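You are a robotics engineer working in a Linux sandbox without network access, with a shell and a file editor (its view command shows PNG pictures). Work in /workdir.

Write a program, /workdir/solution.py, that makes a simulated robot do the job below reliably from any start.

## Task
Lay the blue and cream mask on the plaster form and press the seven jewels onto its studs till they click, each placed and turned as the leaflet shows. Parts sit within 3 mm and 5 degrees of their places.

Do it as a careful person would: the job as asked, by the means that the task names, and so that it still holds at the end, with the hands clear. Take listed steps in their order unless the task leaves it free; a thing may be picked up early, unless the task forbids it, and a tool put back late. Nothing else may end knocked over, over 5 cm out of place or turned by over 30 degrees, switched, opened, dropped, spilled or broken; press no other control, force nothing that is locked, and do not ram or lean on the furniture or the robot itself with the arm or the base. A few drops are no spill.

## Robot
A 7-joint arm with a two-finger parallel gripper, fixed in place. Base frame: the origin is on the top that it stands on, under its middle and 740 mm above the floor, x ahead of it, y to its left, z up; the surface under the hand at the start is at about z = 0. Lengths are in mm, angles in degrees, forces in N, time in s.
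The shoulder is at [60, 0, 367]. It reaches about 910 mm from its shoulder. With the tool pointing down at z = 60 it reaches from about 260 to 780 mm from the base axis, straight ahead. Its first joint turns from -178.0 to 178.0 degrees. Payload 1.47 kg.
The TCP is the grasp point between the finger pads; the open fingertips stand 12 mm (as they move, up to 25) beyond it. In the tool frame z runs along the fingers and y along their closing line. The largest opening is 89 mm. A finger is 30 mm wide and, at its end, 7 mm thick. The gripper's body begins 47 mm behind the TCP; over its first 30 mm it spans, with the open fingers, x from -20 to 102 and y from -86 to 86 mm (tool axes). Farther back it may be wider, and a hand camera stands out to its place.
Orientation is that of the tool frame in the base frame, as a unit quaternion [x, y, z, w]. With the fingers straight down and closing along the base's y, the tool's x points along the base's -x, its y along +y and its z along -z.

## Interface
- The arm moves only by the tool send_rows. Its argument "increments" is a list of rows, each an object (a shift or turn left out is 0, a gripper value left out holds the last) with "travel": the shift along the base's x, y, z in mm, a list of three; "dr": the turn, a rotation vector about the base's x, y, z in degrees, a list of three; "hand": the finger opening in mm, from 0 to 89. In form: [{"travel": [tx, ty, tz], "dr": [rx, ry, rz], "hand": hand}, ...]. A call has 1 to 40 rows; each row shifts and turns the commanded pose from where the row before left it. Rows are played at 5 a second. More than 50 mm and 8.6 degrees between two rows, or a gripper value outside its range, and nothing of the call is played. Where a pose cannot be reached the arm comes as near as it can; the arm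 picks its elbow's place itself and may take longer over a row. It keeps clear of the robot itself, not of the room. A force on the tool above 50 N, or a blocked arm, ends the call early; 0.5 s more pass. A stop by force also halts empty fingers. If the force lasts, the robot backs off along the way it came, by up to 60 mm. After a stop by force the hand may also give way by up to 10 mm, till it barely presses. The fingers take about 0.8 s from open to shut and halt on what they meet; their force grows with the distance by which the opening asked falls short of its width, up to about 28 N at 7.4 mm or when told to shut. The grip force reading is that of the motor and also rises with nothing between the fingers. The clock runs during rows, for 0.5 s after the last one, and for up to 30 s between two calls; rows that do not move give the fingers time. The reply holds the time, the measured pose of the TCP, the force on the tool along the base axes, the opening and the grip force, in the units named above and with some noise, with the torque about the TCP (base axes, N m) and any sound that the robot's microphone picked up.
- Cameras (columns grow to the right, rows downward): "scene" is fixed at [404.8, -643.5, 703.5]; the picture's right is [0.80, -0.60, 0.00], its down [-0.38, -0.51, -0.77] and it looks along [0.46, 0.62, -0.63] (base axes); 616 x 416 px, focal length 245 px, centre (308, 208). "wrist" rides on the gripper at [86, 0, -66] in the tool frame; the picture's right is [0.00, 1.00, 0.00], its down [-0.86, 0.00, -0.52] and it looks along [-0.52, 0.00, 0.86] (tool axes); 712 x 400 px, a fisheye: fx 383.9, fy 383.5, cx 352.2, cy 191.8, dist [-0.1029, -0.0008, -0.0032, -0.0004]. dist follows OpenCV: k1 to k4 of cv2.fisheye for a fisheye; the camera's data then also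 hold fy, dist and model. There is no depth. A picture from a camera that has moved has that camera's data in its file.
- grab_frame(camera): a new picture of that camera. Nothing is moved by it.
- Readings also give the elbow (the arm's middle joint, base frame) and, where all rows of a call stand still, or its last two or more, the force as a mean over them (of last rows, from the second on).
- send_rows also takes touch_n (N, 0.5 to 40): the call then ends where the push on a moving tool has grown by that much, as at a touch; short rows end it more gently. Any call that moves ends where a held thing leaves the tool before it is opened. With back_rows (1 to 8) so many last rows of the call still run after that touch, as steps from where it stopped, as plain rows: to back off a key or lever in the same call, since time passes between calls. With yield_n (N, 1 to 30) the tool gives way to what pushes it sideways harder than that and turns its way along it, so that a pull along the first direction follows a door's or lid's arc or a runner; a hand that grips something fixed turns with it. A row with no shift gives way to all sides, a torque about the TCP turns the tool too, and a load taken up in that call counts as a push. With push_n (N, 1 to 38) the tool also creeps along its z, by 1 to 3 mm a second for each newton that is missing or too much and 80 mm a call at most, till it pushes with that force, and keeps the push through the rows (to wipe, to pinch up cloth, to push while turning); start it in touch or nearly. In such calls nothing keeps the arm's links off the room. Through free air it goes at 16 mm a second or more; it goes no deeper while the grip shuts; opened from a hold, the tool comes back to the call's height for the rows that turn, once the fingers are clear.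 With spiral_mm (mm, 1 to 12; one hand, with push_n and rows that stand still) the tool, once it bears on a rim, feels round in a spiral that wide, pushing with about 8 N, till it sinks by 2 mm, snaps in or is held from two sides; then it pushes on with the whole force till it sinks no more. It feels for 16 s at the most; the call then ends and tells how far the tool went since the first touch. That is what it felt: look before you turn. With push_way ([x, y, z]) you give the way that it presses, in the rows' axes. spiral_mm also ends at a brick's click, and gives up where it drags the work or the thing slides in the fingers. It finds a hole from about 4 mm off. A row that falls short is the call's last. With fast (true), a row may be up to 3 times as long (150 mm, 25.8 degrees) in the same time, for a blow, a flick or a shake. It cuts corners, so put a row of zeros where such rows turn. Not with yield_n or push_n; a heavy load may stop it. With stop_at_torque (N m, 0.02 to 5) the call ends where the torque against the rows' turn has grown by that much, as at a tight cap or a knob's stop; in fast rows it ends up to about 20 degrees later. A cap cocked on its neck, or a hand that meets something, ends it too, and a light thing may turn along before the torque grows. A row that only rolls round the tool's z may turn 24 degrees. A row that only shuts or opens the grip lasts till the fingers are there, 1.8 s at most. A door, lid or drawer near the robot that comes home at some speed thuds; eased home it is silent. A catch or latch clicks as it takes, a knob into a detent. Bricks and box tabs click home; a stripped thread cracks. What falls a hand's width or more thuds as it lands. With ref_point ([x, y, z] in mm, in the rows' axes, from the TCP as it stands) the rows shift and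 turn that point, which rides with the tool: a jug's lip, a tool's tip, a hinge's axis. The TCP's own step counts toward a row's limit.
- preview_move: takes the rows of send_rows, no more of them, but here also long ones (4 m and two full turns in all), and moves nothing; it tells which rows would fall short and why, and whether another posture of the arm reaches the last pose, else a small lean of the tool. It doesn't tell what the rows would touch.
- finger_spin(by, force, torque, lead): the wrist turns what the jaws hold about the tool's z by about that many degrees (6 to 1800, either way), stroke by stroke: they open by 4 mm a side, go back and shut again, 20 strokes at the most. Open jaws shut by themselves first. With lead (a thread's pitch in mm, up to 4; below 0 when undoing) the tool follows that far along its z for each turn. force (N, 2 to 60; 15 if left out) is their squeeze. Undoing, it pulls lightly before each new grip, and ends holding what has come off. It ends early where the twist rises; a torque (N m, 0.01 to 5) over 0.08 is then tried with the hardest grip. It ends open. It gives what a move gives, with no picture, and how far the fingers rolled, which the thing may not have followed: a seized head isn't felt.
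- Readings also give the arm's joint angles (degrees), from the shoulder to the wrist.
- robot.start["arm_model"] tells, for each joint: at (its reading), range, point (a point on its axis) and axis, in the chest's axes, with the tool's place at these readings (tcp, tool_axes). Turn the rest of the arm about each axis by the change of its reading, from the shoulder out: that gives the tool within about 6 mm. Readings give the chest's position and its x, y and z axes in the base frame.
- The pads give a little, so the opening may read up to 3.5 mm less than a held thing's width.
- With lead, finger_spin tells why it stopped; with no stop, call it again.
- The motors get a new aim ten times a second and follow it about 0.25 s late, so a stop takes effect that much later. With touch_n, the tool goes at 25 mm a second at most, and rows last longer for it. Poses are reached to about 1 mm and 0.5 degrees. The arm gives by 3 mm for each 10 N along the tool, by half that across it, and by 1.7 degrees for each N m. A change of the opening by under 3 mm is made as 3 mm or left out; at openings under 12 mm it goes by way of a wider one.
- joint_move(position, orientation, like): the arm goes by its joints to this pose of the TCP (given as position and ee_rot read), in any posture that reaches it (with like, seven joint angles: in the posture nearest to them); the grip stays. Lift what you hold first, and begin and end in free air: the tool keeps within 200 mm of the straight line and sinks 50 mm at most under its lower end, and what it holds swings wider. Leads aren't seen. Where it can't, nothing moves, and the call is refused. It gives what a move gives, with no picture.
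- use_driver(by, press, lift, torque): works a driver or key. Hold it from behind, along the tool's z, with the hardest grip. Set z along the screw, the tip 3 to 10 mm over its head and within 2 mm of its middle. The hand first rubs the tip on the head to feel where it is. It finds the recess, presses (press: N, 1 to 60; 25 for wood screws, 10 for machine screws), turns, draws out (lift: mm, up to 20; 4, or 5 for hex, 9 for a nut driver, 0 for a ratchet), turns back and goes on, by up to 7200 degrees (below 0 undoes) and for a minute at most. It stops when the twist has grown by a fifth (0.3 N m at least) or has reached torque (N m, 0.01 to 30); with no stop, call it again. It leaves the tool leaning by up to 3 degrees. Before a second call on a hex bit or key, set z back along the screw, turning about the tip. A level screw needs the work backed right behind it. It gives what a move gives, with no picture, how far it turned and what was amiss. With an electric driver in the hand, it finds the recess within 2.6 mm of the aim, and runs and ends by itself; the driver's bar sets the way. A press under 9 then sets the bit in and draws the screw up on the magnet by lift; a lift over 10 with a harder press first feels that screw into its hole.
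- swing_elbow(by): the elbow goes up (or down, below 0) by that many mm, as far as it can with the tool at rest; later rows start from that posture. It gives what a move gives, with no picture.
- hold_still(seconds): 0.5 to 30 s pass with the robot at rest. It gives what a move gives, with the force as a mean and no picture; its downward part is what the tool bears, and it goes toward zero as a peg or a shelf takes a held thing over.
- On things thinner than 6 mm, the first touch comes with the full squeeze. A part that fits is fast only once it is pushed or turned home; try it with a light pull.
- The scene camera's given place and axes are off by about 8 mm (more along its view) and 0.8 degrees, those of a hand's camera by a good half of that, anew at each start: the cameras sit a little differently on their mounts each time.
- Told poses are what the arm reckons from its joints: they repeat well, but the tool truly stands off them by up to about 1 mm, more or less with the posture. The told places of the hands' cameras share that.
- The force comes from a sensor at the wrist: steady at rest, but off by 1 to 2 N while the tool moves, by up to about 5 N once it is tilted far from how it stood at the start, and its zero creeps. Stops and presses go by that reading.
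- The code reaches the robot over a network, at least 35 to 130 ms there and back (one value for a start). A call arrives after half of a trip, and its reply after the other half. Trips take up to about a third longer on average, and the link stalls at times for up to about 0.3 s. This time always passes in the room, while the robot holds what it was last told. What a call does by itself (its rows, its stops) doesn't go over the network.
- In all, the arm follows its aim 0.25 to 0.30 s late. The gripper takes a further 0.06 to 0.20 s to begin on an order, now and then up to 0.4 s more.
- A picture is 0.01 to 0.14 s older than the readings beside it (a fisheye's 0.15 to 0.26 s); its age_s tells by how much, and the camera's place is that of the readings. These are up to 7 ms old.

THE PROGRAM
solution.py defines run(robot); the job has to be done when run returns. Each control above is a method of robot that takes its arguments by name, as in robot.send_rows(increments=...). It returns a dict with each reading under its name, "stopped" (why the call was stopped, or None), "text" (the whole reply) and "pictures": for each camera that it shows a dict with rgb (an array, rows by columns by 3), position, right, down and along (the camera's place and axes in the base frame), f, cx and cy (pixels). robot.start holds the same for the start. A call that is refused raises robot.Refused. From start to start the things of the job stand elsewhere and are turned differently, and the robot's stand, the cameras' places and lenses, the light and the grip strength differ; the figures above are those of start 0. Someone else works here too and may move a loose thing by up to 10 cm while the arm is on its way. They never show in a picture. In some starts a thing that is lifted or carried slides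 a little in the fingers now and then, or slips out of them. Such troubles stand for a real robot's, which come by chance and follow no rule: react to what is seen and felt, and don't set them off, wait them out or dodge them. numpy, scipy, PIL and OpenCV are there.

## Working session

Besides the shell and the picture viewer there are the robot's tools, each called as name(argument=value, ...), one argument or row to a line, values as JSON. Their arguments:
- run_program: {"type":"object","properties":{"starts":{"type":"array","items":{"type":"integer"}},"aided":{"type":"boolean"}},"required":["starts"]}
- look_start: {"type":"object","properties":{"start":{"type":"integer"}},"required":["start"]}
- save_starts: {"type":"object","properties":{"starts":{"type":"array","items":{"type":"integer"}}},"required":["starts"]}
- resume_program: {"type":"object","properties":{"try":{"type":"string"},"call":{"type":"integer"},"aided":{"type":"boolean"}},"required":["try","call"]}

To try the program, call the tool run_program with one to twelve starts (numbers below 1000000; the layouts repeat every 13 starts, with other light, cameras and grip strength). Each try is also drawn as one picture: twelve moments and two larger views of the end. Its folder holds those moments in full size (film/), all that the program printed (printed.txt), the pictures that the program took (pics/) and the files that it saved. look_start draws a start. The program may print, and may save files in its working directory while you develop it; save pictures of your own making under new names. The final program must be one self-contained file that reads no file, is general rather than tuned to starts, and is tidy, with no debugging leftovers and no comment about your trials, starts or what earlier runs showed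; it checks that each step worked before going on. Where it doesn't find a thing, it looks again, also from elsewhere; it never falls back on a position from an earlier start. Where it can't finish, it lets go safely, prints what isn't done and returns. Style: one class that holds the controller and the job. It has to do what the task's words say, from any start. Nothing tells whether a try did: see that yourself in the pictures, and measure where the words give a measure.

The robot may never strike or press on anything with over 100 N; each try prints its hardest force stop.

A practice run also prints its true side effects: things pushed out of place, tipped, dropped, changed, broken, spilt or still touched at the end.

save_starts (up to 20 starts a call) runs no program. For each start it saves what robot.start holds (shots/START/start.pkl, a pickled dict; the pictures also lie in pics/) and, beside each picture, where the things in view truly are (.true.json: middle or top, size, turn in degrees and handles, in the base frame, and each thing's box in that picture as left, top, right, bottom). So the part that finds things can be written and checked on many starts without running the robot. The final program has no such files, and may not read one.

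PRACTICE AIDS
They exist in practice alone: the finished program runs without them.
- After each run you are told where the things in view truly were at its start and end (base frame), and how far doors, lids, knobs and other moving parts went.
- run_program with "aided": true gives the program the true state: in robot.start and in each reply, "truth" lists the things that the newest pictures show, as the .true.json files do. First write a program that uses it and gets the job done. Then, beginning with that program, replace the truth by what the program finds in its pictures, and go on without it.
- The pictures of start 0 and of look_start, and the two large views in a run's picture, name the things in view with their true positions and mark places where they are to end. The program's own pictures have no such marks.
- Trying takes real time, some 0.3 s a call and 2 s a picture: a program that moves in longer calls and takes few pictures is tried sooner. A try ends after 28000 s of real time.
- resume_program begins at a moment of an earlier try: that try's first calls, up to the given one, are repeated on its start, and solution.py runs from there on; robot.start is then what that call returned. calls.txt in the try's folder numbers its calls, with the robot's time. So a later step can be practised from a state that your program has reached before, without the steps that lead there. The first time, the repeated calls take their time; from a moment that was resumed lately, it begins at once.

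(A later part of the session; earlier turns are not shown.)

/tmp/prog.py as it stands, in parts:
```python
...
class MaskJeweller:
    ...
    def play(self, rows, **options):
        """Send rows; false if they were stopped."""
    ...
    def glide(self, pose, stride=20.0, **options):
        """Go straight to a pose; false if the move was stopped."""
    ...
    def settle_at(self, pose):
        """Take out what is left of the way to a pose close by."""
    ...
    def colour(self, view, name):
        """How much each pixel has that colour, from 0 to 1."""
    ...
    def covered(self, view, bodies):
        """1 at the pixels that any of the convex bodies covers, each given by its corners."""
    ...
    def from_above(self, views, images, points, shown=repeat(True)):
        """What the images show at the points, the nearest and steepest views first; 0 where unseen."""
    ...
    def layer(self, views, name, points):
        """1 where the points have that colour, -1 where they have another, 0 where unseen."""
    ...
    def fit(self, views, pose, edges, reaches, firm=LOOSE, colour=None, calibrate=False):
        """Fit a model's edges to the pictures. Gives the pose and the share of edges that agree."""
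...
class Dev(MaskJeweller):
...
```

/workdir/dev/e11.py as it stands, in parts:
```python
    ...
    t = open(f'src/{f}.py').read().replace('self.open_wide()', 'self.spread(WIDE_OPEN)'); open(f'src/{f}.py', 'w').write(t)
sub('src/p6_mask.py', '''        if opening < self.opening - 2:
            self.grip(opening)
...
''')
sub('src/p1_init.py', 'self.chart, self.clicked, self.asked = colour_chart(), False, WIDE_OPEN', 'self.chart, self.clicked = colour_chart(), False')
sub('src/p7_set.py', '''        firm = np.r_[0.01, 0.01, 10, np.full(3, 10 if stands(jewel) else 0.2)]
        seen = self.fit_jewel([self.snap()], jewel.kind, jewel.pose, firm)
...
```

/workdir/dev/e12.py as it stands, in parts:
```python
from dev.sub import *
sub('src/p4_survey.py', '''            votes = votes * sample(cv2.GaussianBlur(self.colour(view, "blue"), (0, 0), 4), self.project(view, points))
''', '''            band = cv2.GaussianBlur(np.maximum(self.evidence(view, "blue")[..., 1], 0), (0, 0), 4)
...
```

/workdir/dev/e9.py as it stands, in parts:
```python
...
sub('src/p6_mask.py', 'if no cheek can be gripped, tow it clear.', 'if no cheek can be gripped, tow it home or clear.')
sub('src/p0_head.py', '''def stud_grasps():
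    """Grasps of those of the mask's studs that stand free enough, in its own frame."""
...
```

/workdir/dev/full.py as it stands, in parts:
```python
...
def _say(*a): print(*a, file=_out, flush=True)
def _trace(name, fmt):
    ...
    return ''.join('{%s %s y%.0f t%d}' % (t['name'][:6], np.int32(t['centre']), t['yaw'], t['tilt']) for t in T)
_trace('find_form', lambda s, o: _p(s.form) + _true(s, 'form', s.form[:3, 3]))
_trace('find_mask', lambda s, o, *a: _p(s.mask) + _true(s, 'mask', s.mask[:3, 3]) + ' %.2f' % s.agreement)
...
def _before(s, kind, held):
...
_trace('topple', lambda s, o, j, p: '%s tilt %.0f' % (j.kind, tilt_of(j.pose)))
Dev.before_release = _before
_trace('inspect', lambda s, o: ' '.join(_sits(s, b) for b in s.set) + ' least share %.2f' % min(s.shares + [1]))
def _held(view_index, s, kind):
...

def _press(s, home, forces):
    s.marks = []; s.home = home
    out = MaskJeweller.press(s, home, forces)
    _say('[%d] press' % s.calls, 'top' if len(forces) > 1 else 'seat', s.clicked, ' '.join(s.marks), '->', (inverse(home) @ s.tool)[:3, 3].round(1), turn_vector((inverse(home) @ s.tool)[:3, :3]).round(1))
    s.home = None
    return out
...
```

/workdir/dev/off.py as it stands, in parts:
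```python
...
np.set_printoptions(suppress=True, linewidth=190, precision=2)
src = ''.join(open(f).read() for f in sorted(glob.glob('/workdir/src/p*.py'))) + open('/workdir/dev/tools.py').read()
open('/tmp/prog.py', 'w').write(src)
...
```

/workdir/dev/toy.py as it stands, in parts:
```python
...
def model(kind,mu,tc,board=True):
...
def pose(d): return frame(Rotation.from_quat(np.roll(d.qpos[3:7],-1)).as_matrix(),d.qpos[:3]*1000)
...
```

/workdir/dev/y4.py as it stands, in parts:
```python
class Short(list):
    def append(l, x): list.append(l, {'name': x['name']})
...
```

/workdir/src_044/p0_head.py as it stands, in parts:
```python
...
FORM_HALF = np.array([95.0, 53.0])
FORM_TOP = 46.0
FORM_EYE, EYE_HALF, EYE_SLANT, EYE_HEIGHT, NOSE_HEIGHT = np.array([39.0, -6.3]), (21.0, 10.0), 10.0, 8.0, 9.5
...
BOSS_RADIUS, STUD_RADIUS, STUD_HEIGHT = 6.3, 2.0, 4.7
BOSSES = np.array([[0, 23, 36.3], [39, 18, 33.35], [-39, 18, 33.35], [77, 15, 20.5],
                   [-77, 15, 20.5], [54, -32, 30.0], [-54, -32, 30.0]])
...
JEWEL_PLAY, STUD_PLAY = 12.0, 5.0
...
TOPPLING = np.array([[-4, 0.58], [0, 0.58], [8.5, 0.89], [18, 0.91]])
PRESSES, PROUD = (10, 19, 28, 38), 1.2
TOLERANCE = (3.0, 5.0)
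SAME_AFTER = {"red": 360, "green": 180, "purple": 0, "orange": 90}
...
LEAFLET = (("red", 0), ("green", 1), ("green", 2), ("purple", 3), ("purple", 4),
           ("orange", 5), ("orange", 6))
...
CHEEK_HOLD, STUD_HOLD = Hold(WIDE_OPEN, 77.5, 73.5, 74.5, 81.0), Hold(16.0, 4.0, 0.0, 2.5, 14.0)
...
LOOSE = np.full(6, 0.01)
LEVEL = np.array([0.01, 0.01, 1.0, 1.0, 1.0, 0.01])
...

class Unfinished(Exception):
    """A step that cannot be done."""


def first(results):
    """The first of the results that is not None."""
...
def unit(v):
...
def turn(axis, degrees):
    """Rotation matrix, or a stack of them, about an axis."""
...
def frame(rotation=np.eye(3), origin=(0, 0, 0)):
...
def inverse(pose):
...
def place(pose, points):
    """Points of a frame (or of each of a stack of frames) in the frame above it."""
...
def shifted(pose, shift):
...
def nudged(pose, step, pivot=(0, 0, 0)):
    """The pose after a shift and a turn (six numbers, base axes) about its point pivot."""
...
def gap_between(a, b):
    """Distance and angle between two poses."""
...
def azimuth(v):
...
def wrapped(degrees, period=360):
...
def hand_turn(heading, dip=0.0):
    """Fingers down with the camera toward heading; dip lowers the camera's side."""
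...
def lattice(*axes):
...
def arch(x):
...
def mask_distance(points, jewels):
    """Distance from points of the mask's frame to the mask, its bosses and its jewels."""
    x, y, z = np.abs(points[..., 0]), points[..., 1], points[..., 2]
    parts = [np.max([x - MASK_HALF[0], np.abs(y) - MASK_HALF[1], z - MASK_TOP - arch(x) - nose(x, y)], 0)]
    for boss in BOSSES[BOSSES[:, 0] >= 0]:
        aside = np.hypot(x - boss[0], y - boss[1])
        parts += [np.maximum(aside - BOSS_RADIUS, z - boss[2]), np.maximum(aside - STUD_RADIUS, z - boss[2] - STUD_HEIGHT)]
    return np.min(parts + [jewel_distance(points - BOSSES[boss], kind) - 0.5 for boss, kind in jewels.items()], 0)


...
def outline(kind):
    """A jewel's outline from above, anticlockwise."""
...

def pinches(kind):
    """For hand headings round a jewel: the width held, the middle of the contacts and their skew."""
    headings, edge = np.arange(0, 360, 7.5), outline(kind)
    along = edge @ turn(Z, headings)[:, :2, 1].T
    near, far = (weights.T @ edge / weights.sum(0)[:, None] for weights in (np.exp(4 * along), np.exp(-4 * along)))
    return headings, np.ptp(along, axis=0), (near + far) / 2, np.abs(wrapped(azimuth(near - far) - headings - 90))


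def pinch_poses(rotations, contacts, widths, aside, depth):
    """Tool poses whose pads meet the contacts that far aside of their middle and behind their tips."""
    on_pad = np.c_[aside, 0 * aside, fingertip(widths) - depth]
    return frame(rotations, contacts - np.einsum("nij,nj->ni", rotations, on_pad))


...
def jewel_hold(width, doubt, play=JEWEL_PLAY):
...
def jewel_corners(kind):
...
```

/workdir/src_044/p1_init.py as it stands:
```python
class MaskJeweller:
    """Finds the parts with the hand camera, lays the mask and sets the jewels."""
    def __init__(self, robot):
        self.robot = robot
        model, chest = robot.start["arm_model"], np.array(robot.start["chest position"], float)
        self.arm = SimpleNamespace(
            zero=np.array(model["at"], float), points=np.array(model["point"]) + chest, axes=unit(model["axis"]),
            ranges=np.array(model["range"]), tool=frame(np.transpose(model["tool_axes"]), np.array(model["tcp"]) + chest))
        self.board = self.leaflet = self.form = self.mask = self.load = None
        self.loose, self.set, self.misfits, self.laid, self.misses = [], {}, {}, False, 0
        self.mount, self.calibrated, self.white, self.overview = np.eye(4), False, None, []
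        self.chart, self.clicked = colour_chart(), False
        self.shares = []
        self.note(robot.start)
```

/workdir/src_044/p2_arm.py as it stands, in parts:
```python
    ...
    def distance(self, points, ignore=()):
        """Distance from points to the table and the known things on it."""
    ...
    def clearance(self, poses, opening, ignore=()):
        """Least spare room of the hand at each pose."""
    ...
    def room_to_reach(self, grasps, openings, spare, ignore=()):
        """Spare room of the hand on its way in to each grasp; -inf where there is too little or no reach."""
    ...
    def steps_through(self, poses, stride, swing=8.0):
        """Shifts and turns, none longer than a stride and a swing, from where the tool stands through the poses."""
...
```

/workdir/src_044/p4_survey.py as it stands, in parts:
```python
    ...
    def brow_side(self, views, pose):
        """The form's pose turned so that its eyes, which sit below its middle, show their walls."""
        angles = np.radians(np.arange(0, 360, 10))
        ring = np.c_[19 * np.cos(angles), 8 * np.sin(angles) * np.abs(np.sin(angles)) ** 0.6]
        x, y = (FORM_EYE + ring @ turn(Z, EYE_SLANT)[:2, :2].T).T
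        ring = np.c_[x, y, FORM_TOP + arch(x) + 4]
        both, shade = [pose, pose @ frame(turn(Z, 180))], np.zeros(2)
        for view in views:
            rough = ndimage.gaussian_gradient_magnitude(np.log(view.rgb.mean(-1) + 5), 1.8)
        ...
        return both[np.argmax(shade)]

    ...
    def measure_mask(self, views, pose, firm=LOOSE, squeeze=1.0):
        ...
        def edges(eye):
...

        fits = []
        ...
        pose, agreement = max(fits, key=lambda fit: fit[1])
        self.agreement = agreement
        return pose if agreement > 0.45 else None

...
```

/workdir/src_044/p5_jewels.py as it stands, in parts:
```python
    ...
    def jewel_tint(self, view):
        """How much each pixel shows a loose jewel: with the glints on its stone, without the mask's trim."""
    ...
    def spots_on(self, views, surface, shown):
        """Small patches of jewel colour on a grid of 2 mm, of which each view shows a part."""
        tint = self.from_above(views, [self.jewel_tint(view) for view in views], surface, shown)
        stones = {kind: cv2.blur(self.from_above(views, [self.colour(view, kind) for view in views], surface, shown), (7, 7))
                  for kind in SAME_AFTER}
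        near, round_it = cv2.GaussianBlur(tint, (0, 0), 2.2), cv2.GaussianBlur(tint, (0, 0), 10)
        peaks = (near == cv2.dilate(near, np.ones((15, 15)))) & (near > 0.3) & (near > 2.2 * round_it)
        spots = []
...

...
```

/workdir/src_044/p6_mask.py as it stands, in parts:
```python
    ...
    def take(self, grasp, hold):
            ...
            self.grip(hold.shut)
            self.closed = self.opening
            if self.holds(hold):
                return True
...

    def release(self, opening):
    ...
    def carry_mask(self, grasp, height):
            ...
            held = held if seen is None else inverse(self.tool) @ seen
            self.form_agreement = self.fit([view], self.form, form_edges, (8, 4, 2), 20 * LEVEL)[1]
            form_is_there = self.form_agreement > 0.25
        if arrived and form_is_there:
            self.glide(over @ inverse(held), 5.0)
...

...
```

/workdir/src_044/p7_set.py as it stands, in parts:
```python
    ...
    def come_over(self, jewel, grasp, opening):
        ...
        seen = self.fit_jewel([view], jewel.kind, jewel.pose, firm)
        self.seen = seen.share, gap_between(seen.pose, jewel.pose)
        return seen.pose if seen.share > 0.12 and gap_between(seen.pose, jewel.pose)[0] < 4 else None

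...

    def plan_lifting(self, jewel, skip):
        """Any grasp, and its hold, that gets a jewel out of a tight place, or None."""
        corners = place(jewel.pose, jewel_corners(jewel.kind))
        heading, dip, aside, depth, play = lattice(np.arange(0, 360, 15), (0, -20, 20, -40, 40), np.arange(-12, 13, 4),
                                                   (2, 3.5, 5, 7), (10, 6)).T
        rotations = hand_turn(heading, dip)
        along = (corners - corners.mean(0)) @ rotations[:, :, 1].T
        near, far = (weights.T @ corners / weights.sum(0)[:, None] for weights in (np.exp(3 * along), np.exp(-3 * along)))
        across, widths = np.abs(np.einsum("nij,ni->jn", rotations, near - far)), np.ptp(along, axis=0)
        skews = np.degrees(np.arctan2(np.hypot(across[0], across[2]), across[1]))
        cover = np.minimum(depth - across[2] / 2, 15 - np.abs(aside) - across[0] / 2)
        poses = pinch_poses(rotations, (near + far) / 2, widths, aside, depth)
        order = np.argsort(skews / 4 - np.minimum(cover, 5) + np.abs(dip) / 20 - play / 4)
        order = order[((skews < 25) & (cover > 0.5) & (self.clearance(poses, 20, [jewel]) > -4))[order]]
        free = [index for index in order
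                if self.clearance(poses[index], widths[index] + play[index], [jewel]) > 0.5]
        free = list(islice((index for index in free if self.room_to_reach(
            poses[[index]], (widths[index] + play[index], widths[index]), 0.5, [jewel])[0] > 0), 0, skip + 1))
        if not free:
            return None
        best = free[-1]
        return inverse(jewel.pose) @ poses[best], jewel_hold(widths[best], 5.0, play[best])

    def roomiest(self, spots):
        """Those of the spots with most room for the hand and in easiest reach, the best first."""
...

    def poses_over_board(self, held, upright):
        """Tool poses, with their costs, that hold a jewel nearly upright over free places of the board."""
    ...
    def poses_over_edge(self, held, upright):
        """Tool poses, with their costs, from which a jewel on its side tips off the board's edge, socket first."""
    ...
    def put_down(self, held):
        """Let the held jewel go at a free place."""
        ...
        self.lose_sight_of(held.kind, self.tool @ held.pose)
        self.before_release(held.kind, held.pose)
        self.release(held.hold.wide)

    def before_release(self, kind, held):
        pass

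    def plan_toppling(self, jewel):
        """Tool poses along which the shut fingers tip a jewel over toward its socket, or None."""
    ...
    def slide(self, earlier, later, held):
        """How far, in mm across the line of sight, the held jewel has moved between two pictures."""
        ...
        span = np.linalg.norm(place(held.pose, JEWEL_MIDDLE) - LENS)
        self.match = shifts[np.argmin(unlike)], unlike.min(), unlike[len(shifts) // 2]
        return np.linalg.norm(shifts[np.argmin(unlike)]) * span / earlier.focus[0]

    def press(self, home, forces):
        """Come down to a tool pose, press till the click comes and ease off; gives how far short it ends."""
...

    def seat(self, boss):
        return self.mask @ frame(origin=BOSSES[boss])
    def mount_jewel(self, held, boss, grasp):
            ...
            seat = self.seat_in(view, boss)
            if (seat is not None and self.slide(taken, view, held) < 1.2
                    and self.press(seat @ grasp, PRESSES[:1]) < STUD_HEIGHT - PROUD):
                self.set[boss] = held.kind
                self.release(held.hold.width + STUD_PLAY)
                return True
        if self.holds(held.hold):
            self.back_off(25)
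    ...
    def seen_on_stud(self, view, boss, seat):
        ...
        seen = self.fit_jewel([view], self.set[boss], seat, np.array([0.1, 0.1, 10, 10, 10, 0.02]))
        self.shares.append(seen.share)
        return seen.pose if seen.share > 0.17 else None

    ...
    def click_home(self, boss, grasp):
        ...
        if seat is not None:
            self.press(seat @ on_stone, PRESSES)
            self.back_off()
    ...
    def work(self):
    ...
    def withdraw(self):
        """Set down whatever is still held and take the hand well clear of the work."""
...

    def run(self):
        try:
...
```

```bash
cd /workdir && cat > /tmp/e1.py <<'EOF'
from dev.sub import *
import re,glob
sub('p0_head.py','''class Unfinished(Exception):
    """A step that cannot be done."""


''','')
for f in glob.glob('/workdir/src/p*.py')+['/workdir/dev/%s.py'%n for n in 'p1 w1 w2 y4 z5 z9'.split()]:
    t=open(f).read(); open(f,'w').write(t.replace('Unfinished','RuntimeError'))
sub('p1_init.py','        self.shares = []\n','')
sub('p4_survey.py','        self.agreement = agreement\n','')
sub('p6_mask.py','            self.closed = self.opening\n','')
sub('p6_mask.py','''            self.form_agreement = self.fit([view], self.form, form_edges, (8, 4, 2), 20 * LEVEL)[1]
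            form_is_there = self.form_agreement > 0.25
''','''            form_is_there = self.fit([view], self.form, form_edges, (8, 4, 2), 20 * LEVEL)[1] > 0.25
''')
sub('p7_set.py','        self.seen = seen.share, gap_between(seen.pose, jewel.pose)\n','')
sub('p7_set.py','        self.before_release(held.kind, held.pose)\n','')
sub('p7_set.py','''    def before_release(self, kind, held):
        pass

''','')
sub('p7_set.py','        self.match = shifts[np.argmin(unlike)], unlike.min(), unlike[len(shifts) // 2]\n','')
sub('p7_set.py','        self.shares.append(seen.share)\n','')
sub('p7_set.py','        self.shares = []\n','')
cut('p7_set.py','    def press(self, home, forces):','    def seat(self, boss):','''    def short_of(self, home):
        """How far the tool, along its fingers, is short of a pose."""
        return -(inverse(home) @ self.tool)[2, 3]

    def press(self, home, forces, near_enough=-np.inf):
        """Come down and press ever harder, till the click comes or a tool pose is near enough; then ease off."""
        start, self.clicked, steps = home @ frame(origin=-(STUD_HEIGHT + 2.5) * Z), False, []
        if not self.glide(start, 3.0, touch_n=7):
            return
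        self.settle_at(start)
        self.glide(home @ frame(origin=2 * Z), 1.0, touch_n=5)
        for force in forces:
            self.play([{}] * 8, push_n=force, yield_n=1)
            steps.append(force)
            if self.clicked or self.short_of(home) < near_enough:
                break
        for force in (*steps[-2::-1], 3):
            self.play([{}] * 5, push_n=force, yield_n=1)

''')
sub('p7_set.py','''            if (seat is not None and self.slide(taken, view, held) < 1.2
                    and self.press(seat @ grasp, PRESSES[:1]) < STUD_HEIGHT - PROUD):
                self.set[boss] = held.kind
                self.release(held.hold.width + STUD_PLAY)
                return True
''','''            if seat is not None and self.slide(taken, view, held) < 1.2:
                self.press(seat @ grasp, SEATING, 2 * PROUD)
                if self.short_of(seat @ grasp) < STUD_HEIGHT - PROUD:
                    self.set[boss] = held.kind
                    self.release(held.hold.width + STUD_PLAY)
                    return True
''')
sub('p7_set.py','self.press(seat @ on_stone, PRESSES)','self.press(seat @ on_stone, CLICKING)')
sub('p0_head.py','PRESSES, PROUD = (10, 19, 28, 38), 1.2\n','''# The pushes that slip a jewel over its stud and that click it home, and how proud it stands in between.
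SEATING, CLICKING, PROUD = (5, 10), (10, 19, 28, 38), 1.2
''')
cut('p7_set.py','    def run(self):',None,'''    def faults(self):
        """What is not as the leaflet shows it."""
        faults = [] if self.laid else ["the mask is not on the form"]
        for kind, boss in LEAFLET:
            if boss not in self.set:
                faults.append(f"stud {boss + 1} lacks its {kind} jewel")
            elif np.any(np.abs(self.misfits.get(boss, (0, 0))) > TOLERANCE):
                faults.append(f"the {kind} jewel on stud {boss + 1} sits askew")
        return faults

    def run(self):
        try:
            self.work()
        except Exception as trouble:
            print(f"Stopped: {trouble}.")
        self.withdraw()
        faults = self.faults()
        print(f"Not done: {'; '.join(faults)}." if faults else "Done: the mask is on the form with all seven jewels.")
''')

# the tracer
f='/workdir/dev/full.py'
sub(f,"_trace('find_form',","""def _keep(name, keep):
    base = getattr(MaskJeweller, name)
    def wrap(s, *a, **k):
        out = base(s, *a, **k); keep(s, out, *a, **k); return out
    setattr(MaskJeweller, name, wrap)
def _fit(s, o, views, pose, edges, reaches, *a, **k):
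    if edges is form_edges: s.form_agreement = o[1]
    elif edges is not board_edges: s.agreement = o[1] if reaches != (3, 2) or not s.second else max(s.agreement, o[1])
    if reaches == (3, 2): s.second = not s.second
Dev.second = False; Dev.shares = []; Dev.closed = -1
_keep('fit', _fit)
def _fj(s, o, views, kind, pose, firm=LOOSE, *a):
    s.seen = round(float(o.share), 2), np.round(gap_between(o.pose, pose), 1).tolist()
    if firm[5] == 0.02: s.shares = (s.shares + [o.share])[-7:]
_keep('fit_jewel', _fj)
_keep('grip', lambda s, o, w: setattr(s, 'closed', s.opening) if w < 1 or w == CHEEK_HOLD.shut else None)
def _work(s):
    try: MaskJeweller.work(s)
    except Exception:
        import traceback; _say('FAILED', traceback.format_exc()); print(traceback.format_exc()); raise
Dev.work = _work
_trace('find_form',""")
sub(f,"Dev.before_release = _before\n","""def _put(s, held):
    s.putting = held
    try: MaskJeweller.put_down(s, held)
    finally: s.putting = None
def _release(s, w):
    if s.putting is not None: _before(s, s.putting.kind, s.putting.pose)
    MaskJeweller.release(s, w)
Dev.putting = None; Dev.put_down = _put; Dev.release = _release
""")
sub(f,"def _press(s, home, forces):","def _press(s, home, forces, *a):")
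sub(f,"MaskJeweller.press(s, home, forces)","MaskJeweller.press(s, home, forces, *a)")
sub(f,"'top' if len(forces) > 1 else","'top' if len(forces) > 2 else")
EOF
dev/py /tmp/e1.py && dev/mk.sh full && cat > dev/lint.py <<'EOF'
import ast,re,glob
t=''.join(open(f).read() for f in sorted(glob.glob('/workdir/src/p*.py')))
tree=ast.parse(t)
names=set()
for n in ast.walk(tree):
    if isinstance(n,ast.FunctionDef): names.add(n.name)
for n in tree.body:
    if isinstance(n,ast.Assign):
        for m in ast.walk(n.targets[0]):
            if isinstance(m,ast.Name): names.add(m.id)
    if isinstance(n,(ast.Import,ast.ImportFrom)):
        for a in n.names: names.add(a.asname or a.name)
print('unused',[n for n in names if len(re.findall(r'\b'+n+r'\b',t))<2])
attrs=set(re.findall(r'self\.(\w+)',t)); print('attrs once',[a for a in attrs if len(re.findall(r'\b'+a+r'\b',t))<2])
for f in sorted(glob.glob('/workdir/src/p*.py')):
    for i,l in enumerate(open(f)):
        if len(l)>121: print(f[13:],i+1,len(l)-1)
for n in ast.walk(tree):
    if isinstance(n,ast.FunctionDef):
        st={m.id for m in ast.walk(n) if isinstance(m,ast.Name) and isinstance(m.ctx,ast.Store)}|{a.arg for a in n.args.args}
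        ld={m.id for m in ast.walk(n) if isinstance(m,ast.Name) and isinstance(m.ctx,ast.Load)}
        if st-ld-{'_'}: print('unused local',n.name,st-ld-{'_'})
EOF
python3 dev/lint.py
```

```text
unused ['__init__']
attrs once []
p0_head.py 191 123
p0_head.py 200 123
p0_head.py 364 122
p1_init.py 11 122
p2_arm.py 138 124
p2_arm.py 180 129
p4_survey.py 108 129
p4_survey.py 126 132
p5_jewels.py 15 122
p5_jewels.py 61 129
p5_jewels.py 88 132
p5_jewels.py 97 125
p5_jewels.py 115 124
p6_mask.py 80 122
p7_set.py 74 122
p7_set.py 92 121
p7_set.py 96 125
p7_set.py 135 122
```

```bash
cd /workdir && python3 dev/lint.py | tail -n +3 | while read f n l; do echo "$f:$n"; sed -n "${n}p" src/$f; done
```

```text
p0_head.py:191
    return np.minimum(np.max([x - FORM_HALF[0], np.abs(y) - FORM_HALF[1], above], 0), np.maximum(eyes, above - EYE_HEIGHT))
p0_head.py:200
        parts += [np.maximum(aside - BOSS_RADIUS, z - boss[2]), np.maximum(aside - STUD_RADIUS, z - boss[2] - STUD_HEIGHT)]
p0_head.py:364
    found = minimize(smoothed, np.zeros(6), jac=True, method="L-BFGS-B", options={"maxfun": 30, "maxls": 5, "ftol": 1e-5})
p1_init.py:11
            ranges=np.array(model["range"]), tool=frame(np.transpose(model["tool_axes"]), np.array(model["tcp"]) + chest))
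p2_arm.py:138
        return [{"travel": step[:3].tolist(), "dr": step[3:].tolist()} for step in self.steps_through(poses, stride, swing)]
p2_arm.py:180
            raised = shifted(ends, np.maximum(height - ends[:, 2, 3], 0)[:, None] * Z + unit(outward) * (wanted - span)[:, None])
p4_survey.py:108
            shade += [sample(rough, self.project(view, place(way, np.vstack([ring, ring * [-1, 1, 1]])))).mean() for way in both]
p4_survey.py:126
        layers = [(self.layer(views, name, floor) + np.abs(self.layer(views, name, floor))) / 2 * free for name in ("blue", "pale")]
p5_jewels.py:15
                votes = [gold + 0.4 * self.colour(view, "orange") - other, main + 0.3 * gold * (kind == "orange") - other]
p5_jewels.py:61
        step = minimize(cost, start[0], method="Nelder-Mead", options={"initial_simplex": start, "xatol": 0.01, "fatol": 0.01}).x
p5_jewels.py:88
        jewels = self.covered(view, [place(self.mask, BOSSES[boss] + 1.1 * jewel_corners(kind)) for boss, kind in self.set.items()])
p5_jewels.py:97
        stones = {kind: cv2.blur(self.from_above(views, [self.colour(view, kind) for view in views], surface, shown), (7, 7))
p5_jewels.py:115
        return [spot for spot in spots if all(np.linalg.norm((spot.pose - other.pose)[:2, 3]) > 16 for other in self.loose)]
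p6_mask.py:80
            track = np.vstack([sliding, nudged(sliding[-1], np.linspace(0.25, 1, 4)[:, None] * np.r_[0, 0, -sink, tilt])])
p7_set.py:74
        near, far = (weights.T @ corners / weights.sum(0)[:, None] for weights in (np.exp(3 * along), np.exp(-3 * along)))
p7_set.py:92
        ring = spots[:, None, None] + np.arange(10, 91, 10)[:, None, None] * (turn(Z, np.arange(0, 360, 15)) @ X) + 8 * Z
p7_set.py:96
        merit = room - 0.3 * np.maximum(np.abs(span - 480) - 80, 0) - 0.04 * np.linalg.norm(spots - self.tool[:3, 3], axis=1)
p7_set.py:135
        poses, costs = map(np.concatenate, zip(self.poses_over_board(held, upright), self.poses_over_edge(held, upright)))
```

```bash
cd /workdir && cat > /tmp/e2.py <<'EOF'
from dev.sub import *
sub('p0_head.py','''    return np.minimum(np.max([x - FORM_HALF[0], np.abs(y) - FORM_HALF[1], above], 0), np.maximum(eyes, above - EYE_HEIGHT))
''','''    block = np.max([x - FORM_HALF[0], np.abs(y) - FORM_HALF[1], above], 0)
    return np.minimum(block, np.maximum(eyes, above - EYE_HEIGHT))
''')
sub('p0_head.py','''        aside = np.hypot(x - boss[0], y - boss[1])
        parts += [np.maximum(aside - BOSS_RADIUS, z - boss[2]), np.maximum(aside - STUD_RADIUS, z - boss[2] - STUD_HEIGHT)]
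''','''        aside, above = np.hypot(x - boss[0], y - boss[1]), z - boss[2]
        parts += [np.maximum(aside - BOSS_RADIUS, above), np.maximum(aside - STUD_RADIUS, above - STUD_HEIGHT)]
''')
sub('p0_head.py','''    found = minimize(smoothed, np.zeros(6), jac=True, method="L-BFGS-B", options={"maxfun": 30, "maxls": 5, "ftol": 1e-5})
''','''    found = minimize(smoothed, np.zeros(6), jac=True, method="L-BFGS-B",
                     options={"maxfun": 30, "maxls": 5, "ftol": 1e-5})
''')
cut('p0_head.py','def pinches(kind):','def pinch_poses','''def pinched(corners, lines, sharpness):
    """For jaws that close on a body along each of the lines: its width, and where each jaw meets it."""
    along = corners @ lines.T
    weights = np.exp(sharpness * np.array([along - along.max(0), along.min(0) - along]))
    near, far = (weight.T @ corners / weight.sum(0)[:, None] for weight in weights)
    return np.ptp(along, axis=0), near, far


def pinches(kind):
    """For hand headings round a jewel: the width held, the middle of the contacts and their skew."""
    headings = np.arange(0, 360, 7.5)
    widths, near, far = pinched(outline(kind), turn(Z, headings)[:, :2, 1], 4)
    return headings, widths, (near + far) / 2, np.abs(wrapped(azimuth(near - far) - headings - 90))


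''')
sub('p1_init.py','''            zero=np.array(model["at"], float), points=np.array(model["point"]) + chest, axes=unit(model["axis"]),
            ranges=np.array(model["range"]), tool=frame(np.transpose(model["tool_axes"]), np.array(model["tcp"]) + chest))
''','''            zero=np.array(model["at"], float), ranges=np.array(model["range"]),
            points=np.array(model["point"]) + chest, axes=unit(model["axis"]),
            tool=frame(np.transpose(model["tool_axes"]), np.array(model["tcp"]) + chest))
''')
sub('p2_arm.py','''        return [{"travel": step[:3].tolist(), "dr": step[3:].tolist()} for step in self.steps_through(poses, stride, swing)]
''','''        return [{"travel": step[:3].tolist(), "dr": step[3:].tolist()}
                for step in self.steps_through(poses, stride, swing)]
''')
sub('p2_arm.py','''            raised = shifted(ends, np.maximum(height - ends[:, 2, 3], 0)[:, None] * Z + unit(outward) * (wanted - span)[:, None])
''','''            rise = np.maximum(height - ends[:, 2, 3], 0)
            raised = shifted(ends, rise[:, None] * Z + unit(outward) * (wanted - span)[:, None])
''')
sub('p4_survey.py','''        ring = np.c_[x, y, FORM_TOP + arch(x) + 4]
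''','''        x, y = np.r_[x, -x], np.r_[y, y]
        rings = np.c_[x, y, FORM_TOP + arch(x) + 4]
''')
sub('p4_survey.py','place(way, np.vstack([ring, ring * [-1, 1, 1]]))','place(way, rings)')
sub('p4_survey.py','''        layers = [(self.layer(views, name, floor) + np.abs(self.layer(views, name, floor))) / 2 * free for name in ("blue", "pale")]
''','''        layers = [np.maximum(self.layer(views, name, floor), 0) * free for name in ("blue", "pale")]
''')
sub('p5_jewels.py','''                votes = [gold + 0.4 * self.colour(view, "orange") - other, main + 0.3 * gold * (kind == "orange") - other]
''','''                votes = [gold + 0.4 * self.colour(view, "orange") - other,
                         main + 0.3 * gold * (kind == "orange") - other]
''')
sub('p5_jewels.py','''        step = minimize(cost, start[0], method="Nelder-Mead", options={"initial_simplex": start, "xatol": 0.01, "fatol": 0.01}).x
''','''        step = minimize(cost, start[0], method="Nelder-Mead",
                        options={"initial_simplex": start, "xatol": 0.01, "fatol": 0.01}).x
''')
sub('p5_jewels.py','''        jewels = self.covered(view, [place(self.mask, BOSSES[boss] + 1.1 * jewel_corners(kind)) for boss, kind in self.set.items()])
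''','''        jewels = self.covered(view, [place(self.seat(boss), 1.1 * jewel_corners(kind))
                                     for boss, kind in self.set.items()])
''')
sub('p5_jewels.py','''        tint = self.from_above(views, [self.jewel_tint(view) for view in views], surface, shown)
        stones = {kind: cv2.blur(self.from_above(views, [self.colour(view, kind) for view in views], surface, shown), (7, 7))
                  for kind in SAME_AFTER}
''','''        def mapped(images):
            return self.from_above(views, images, surface, shown)

        tint = mapped([self.jewel_tint(view) for view in views])
        stones = {kind: cv2.blur(mapped([self.colour(view, kind) for view in views]), (7, 7)) for kind in SAME_AFTER}
''')
sub('p5_jewels.py','''        return [spot for spot in spots if all(np.linalg.norm((spot.pose - other.pose)[:2, 3]) > 16 for other in self.loose)]
''','''        return [spot for spot in spots
                if all(np.linalg.norm((spot.pose - other.pose)[:2, 3]) > 16 for other in self.loose)]
''')
sub('p6_mask.py','''            track = np.vstack([sliding, nudged(sliding[-1], np.linspace(0.25, 1, 4)[:, None] * np.r_[0, 0, -sink, tilt])])
''','''            levelling = nudged(sliding[-1], np.outer(np.linspace(0.25, 1, 4), np.r_[0, 0, -sink, tilt]))
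            track = np.vstack([sliding, levelling])
''')
cut('p7_set.py','    def plan_lifting','    def roomiest','''    def plan_lifting(self, jewel, skip):
        """Any grasp, and its hold, that gets a jewel out of a tight place, or None."""
        heading, dip, aside, depth, play = lattice(np.arange(0, 360, 15), (0, -20, 20, -40, 40), np.arange(-12, 13, 4),
                                                   (2, 3.5, 5, 7), (10, 6)).T
        rotations = hand_turn(heading, dip)
        widths, near, far = pinched(place(jewel.pose, jewel_corners(jewel.kind)), rotations[:, :, 1], 3)
        across = np.abs(np.einsum("nij,ni->jn", rotations, near - far))
        skews = np.degrees(np.arctan2(np.hypot(across[0], across[2]), across[1]))
        cover = np.minimum(depth - across[2] / 2, 15 - np.abs(aside) - across[0] / 2)
        poses = pinch_poses(rotations, (near + far) / 2, widths, aside, depth)

        def has_room(index):
            openings = widths[index] + play[index], widths[index]
            return (self.clearance(poses[index], openings[0], [jewel]) > 0.5
                    and self.room_to_reach(poses[[index]], openings, 0.5, [jewel])[0] > 0)

        order = np.argsort(skews / 4 - np.minimum(cover, 5) + np.abs(dip) / 20 - play / 4)
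        order = order[((skews < 25) & (cover > 0.5) & (self.clearance(poses, 20, [jewel]) > -4))[order]]
        found = list(islice(filter(has_room, order), skip + 1))
        if not found:
            return None
        return inverse(jewel.pose) @ poses[found[-1]], jewel_hold(widths[found[-1]], 5.0, play[found[-1]])

''')
sub('p7_set.py','''        ring = spots[:, None, None] + np.arange(10, 91, 10)[:, None, None] * (turn(Z, np.arange(0, 360, 15)) @ X) + 8 * Z
        blocked = (self.distance(ring) < 4) | (self.distance(ring + 70 * Z) < 4)
''','''        spokes = turn(Z, np.arange(0, 360, 15)) @ X
        rings = spots[:, None, None] + np.arange(10, 91, 10)[:, None, None] * spokes + 8 * Z
        blocked = (self.distance(rings) < 4) | (self.distance(rings + 70 * Z) < 4)
''')
sub('p7_set.py','''        merit = room - 0.3 * np.maximum(np.abs(span - 480) - 80, 0) - 0.04 * np.linalg.norm(spots - self.tool[:3, 3], axis=1)
''','''        way = np.linalg.norm(spots - self.tool[:3, 3], axis=1)
        merit = room - 0.3 * np.maximum(np.abs(span - 480) - 80, 0) - 0.04 * way
''')
sub('p7_set.py','''        poses, costs = map(np.concatenate, zip(self.poses_over_board(held, upright), self.poses_over_edge(held, upright)))
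''','''        choices = self.poses_over_board(held, upright), self.poses_over_edge(held, upright)
        poses, costs = map(np.concatenate, zip(*choices))
''')
EOF
dev/py /tmp/e2.py && python3 dev/lint.py && dev/mk.sh full && cat dev/off.py && cat dev/p1.py | head -30
```

```text
unused ['__init__']
attrs once []
"""offline: load the program's parts with a fake robot"""
import pickle, glob, json, numpy as np, cv2
np.set_printoptions(suppress=True, linewidth=190, precision=2)
src = ''.join(open(f).read() for f in sorted(glob.glob('/workdir/src/p*.py'))) + open('/workdir/dev/tools.py').read()
open('/tmp/prog.py', 'w').write(src)
import sys; sys.path.insert(0, '/tmp')
from prog import *
from dev.u import grid, up, load
TR = json.load(open('/workdir/dev/truth.json'))
def fake(n=0):
    return Dev(SimpleNamespace(start=pickle.load(open(f'/workdir/shots/{n}/start.pkl', 'rb'))))
RUNS = ['016_start13', '016_start1', '015_start2', '016_start16', '016_start17', '016_start18', '016_start6', '016_start7', '015_start8', '016_start22', '016_start23', '015_start24', '016_start12']
def data(run, mount=True):
    """(controller, list of views with .name/.truth); board, white and the cached mount are set"""
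    import os
    n = int(run.split('start')[1]); s = fake(n % 13); s.log = None; L = load(run); V = []
    f = f'/workdir/dev/cache/{run}.pkl'; C = pickle.load(open(f, 'rb')) if os.path.exists(f) else {}
    if mount and 'mount' in C: s.mount, s.calibrated = C['mount'], True
    for l in L:
        s.tool, s.opening = l['tool'], l['opening']; v = s.view_of(l['pic']); v.name = l['name']; v.truth = l['truth']; V.append(v)
    s.overview = [v for v in V if v.name == 'over'][-3:]
    if 'white' in C:
        s.white, s.board = C['white'], C['board']
        if mount:
            for k in ('form', 'mask', 'leaflet'): setattr(s, k, C.get(k))
    else:
        s.place_board(s.overview); cache(run, white=s.white, board=s.board)
    s.T = TR[str(n % 13)]
    return s, V
def cache(run, **k):
    import os
    os.makedirs('/workdir/dev/cache', exist_ok=True); f = f'/workdir/dev/cache/{run}.pkl'
    C = pickle.load(open(f, 'rb')) if os.path.exists(f) else {}; C.update(k); pickle.dump(C, open(f, 'wb'))
def tpose(t): return frame(turn(Z, t['yaw']), [*t['centre'][:2], t['foot_top_z'][0]])
def show(ims, n, name='a'): cv2.imwrite(f'/workdir/pics/{name}.png', grid([np.clip(i, 0, 255).astype(np.uint8)[..., ::-1] for i in ims], n))
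PAL = dict(board=(60, 90, 90), pale=(230, 230, 230), wood=(150, 120, 110), blue=(0, 60, 255), gold=(255, 255, 0), orange=(255, 120, 0), red=(255, 0, 0), green=(0, 200, 0), purple=(170, 0, 255))
def paint(s, v): return sum(s.colour(v, k)[..., None] * np.float32(c) for k, c in PAL.items())
def overlay(s, v, k, p, h=40, f=3, img=None):
    u = s.project(v, place(p, JEWEL_MIDDLE)); u = np.round(u)
    im = up(cv2.getRectSubPix(np.float32(v.rgb if img is None else img), (2 * h + 1, 2 * h + 1), tuple(map(float, u))), f).clip(0, 255).astype(np.uint8).copy()
    e = outline(k); eye = place(inverse(p), s.eye(v))
    def px(P): return np.round(((s.project(v, place(p, P)) - u + h + .5) * f - .5) * 16).astype(np.int32)
    C = jewel_corners(k)
    cv2.polylines(im, [cv2.convexHull(px(C))], True, (255, 255, 255), 1, cv2.LINE_AA, 4)
    cv2.polylines(im, [cv2.convexHull(px(C[C[:, 2] >= STONE_RINGS[0][1]]))], True, (0, 255, 255), 1, cv2.LINE_AA, 4)
    return im
def replay(run, upto=8):
    """controller calibrated from a full run's first pictures; all views"""
    n = int(run.split('start')[1]); s = fake(n % 13); s.log = None; L = load(run); V = []
    for l in L:
        s.tool, s.opening = l['tool'], l['opening']
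        if 'state' in l:
            s.mount, s.calibrated, s.white = l['state']['mount'], l['state']['calibrated'], l['state']['white']
        v = SimpleNamespace(l=l); V.append(v)
    def get(i):
        l = L[i]; s.tool, s.opening = l['tool'], l['opening']
        for k, x in l.get('state', {}).items(): setattr(s, k, x)
        v = s.view_of(l['pic']); v.truth = l['truth']; v.name = l['name']; return v
    return s, get, L
def dots(s, v, P, f=2, col=(255, 0, 0), im=None):
    im = up(v.rgb, f).clip(0, 255).astype(np.uint8).copy() if im is None else im
    for u in s.project(v, P): cv2.circle(im, tuple(np.round(((u + .5) * f - .5) * 16).astype(int)), 20, col, -1, cv2.LINE_AA, 4)
    return im
def from_files(s, run, upto, count, opening=28.0):
    """views rebuilt from the pictures that the tool saved, the last ones before a call"""
    from PIL import Image
    F = sorted(glob.glob(f'/workdir/runs/{run}/pics/*_wrist.json'), key=lambda f: int(f.split('/')[-1].split('_')[0]))
    F = [f for f in F if int(f.split('/')[-1].split('_')[0]) <= upto][-count:]; V = []
    for f in F:
        d = json.load(open(f)); d['rgb'] = np.array(Image.open(f[:-4] + 'png').convert('RGB'))
        cam = frame(np.transpose([d['right'], d['down'], d['along']]), d['position'])
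        s.tool = cam @ inverse(frame(np.transpose([Y, np.cross(SIGHT, Y), SIGHT]), LENS)); s.opening = opening
        V.append(s.view_of(d))
    return V
def each_case(cases):
    run = None
    for c in cases:
        if c['run'] != run:
            run = c['run']; s, get, L = replay('023_start8' if run == '026_start8' else run)
            nums = sorted(int(f.split('/')[-1].split('_')[0]) for f in glob.glob(f'/workdir/runs/{run}/pics/*_wrist.json'))
        if run == '026_start8':
            get(29); V = from_files(s, run, nums[c['n']], c['views'])
        else:
            V = [get(i) for i in range(c['n'] - c['views'], c['n'])]
        yield c, s, V
from dev.off import *
import time
J=pickle.load(open('dev/cache/jewels.pkl','rb'))
for run in (sys.argv[1:] or RUNS):
    s,V=data(run)
    s.loose=[SimpleNamespace(kind=k,pose=p if tilt_of(p)>12 else levelled(p,l),level=l,doubt=1.,n=n) for r,n,k,p,l in J if r==run]
    t0=time.time()
    try:
        g,h=s.plan_mask(0); print(run,'mask',g.cost,g.width,h,'form tilt %.1f'%tilt_of(s.form),'%.1fs'%(time.time()-t0))
    except RuntimeError as e: print(run,e)
    s.mask=s.mask_seat()
    for kind,boss in LEAFLET:
        js=[j for j in s.loose if j.kind==kind]
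        if not js: continue
        j=js[0]; t0=time.time()
        if abs(s.off_board(j.pose[:3,3]))<25: s.board=levelled(s.fit([v for v in V if v.name==j.n],s.board,board_edges,(10,5,3),30*LEVEL,'board')[0],0)
        p=s.plan_setting(j,boss) if tilt_of(j.pose)<12 else None
        if p is None:
            try:
                g,w=s.plan_righting(j,0); T=j.pose@g; held=inverse(g)
                print('   ',kind,'RIGHT tilt %.0f'%tilt_of(j.pose),'hand tilt %.0f'%(180-tilt_of(T)),'roll %.0f'%np.degrees(np.arcsin(T[2,1])),'upright at %.0f'%np.degrees(np.arctan2(held[0,2],-held[2,2])),'w %.1f'%w,place(held,[0,0,4]),'%.1fs'%(time.time()-t0))
            except RuntimeError as e: print('   ',e,j.pose[:3,3],place(inverse(s.form),j.pose[:3,3]),place(inverse(s.leaflet.pose),j.pose[:3,3]),sorted(round(np.linalg.norm((o.pose-j.pose)[:2,3])) for o in s.loose)[1:2])
            s.forget(j); s.tool=j.pose; j.pose=frame(origin=s.free_spots()[0]); s.loose.append(j); p=s.plan_setting(j,boss)
        if p is None: print('   ',kind,boss,'NO PLAN'); continue
        G=inverse(p.spin)@p.grasp; T=s.mask@frame(origin=BOSSES[boss])@G
        if 0: print('   ',kind,boss,'head %.0f'%azimuth(G[:3,0]),inverse(G)[:3,3]-[0,0,fingertip(p.width)],'room %.1f'%s.clearance(T[None],p.width+STUD_PLAY)[0],'%.1fs'%(time.time()-t0),end=';')
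        s.forget(j); j.pose=s.mask@frame(origin=BOSSES[boss]); j.doubt=.5; s.set.append(j)
```

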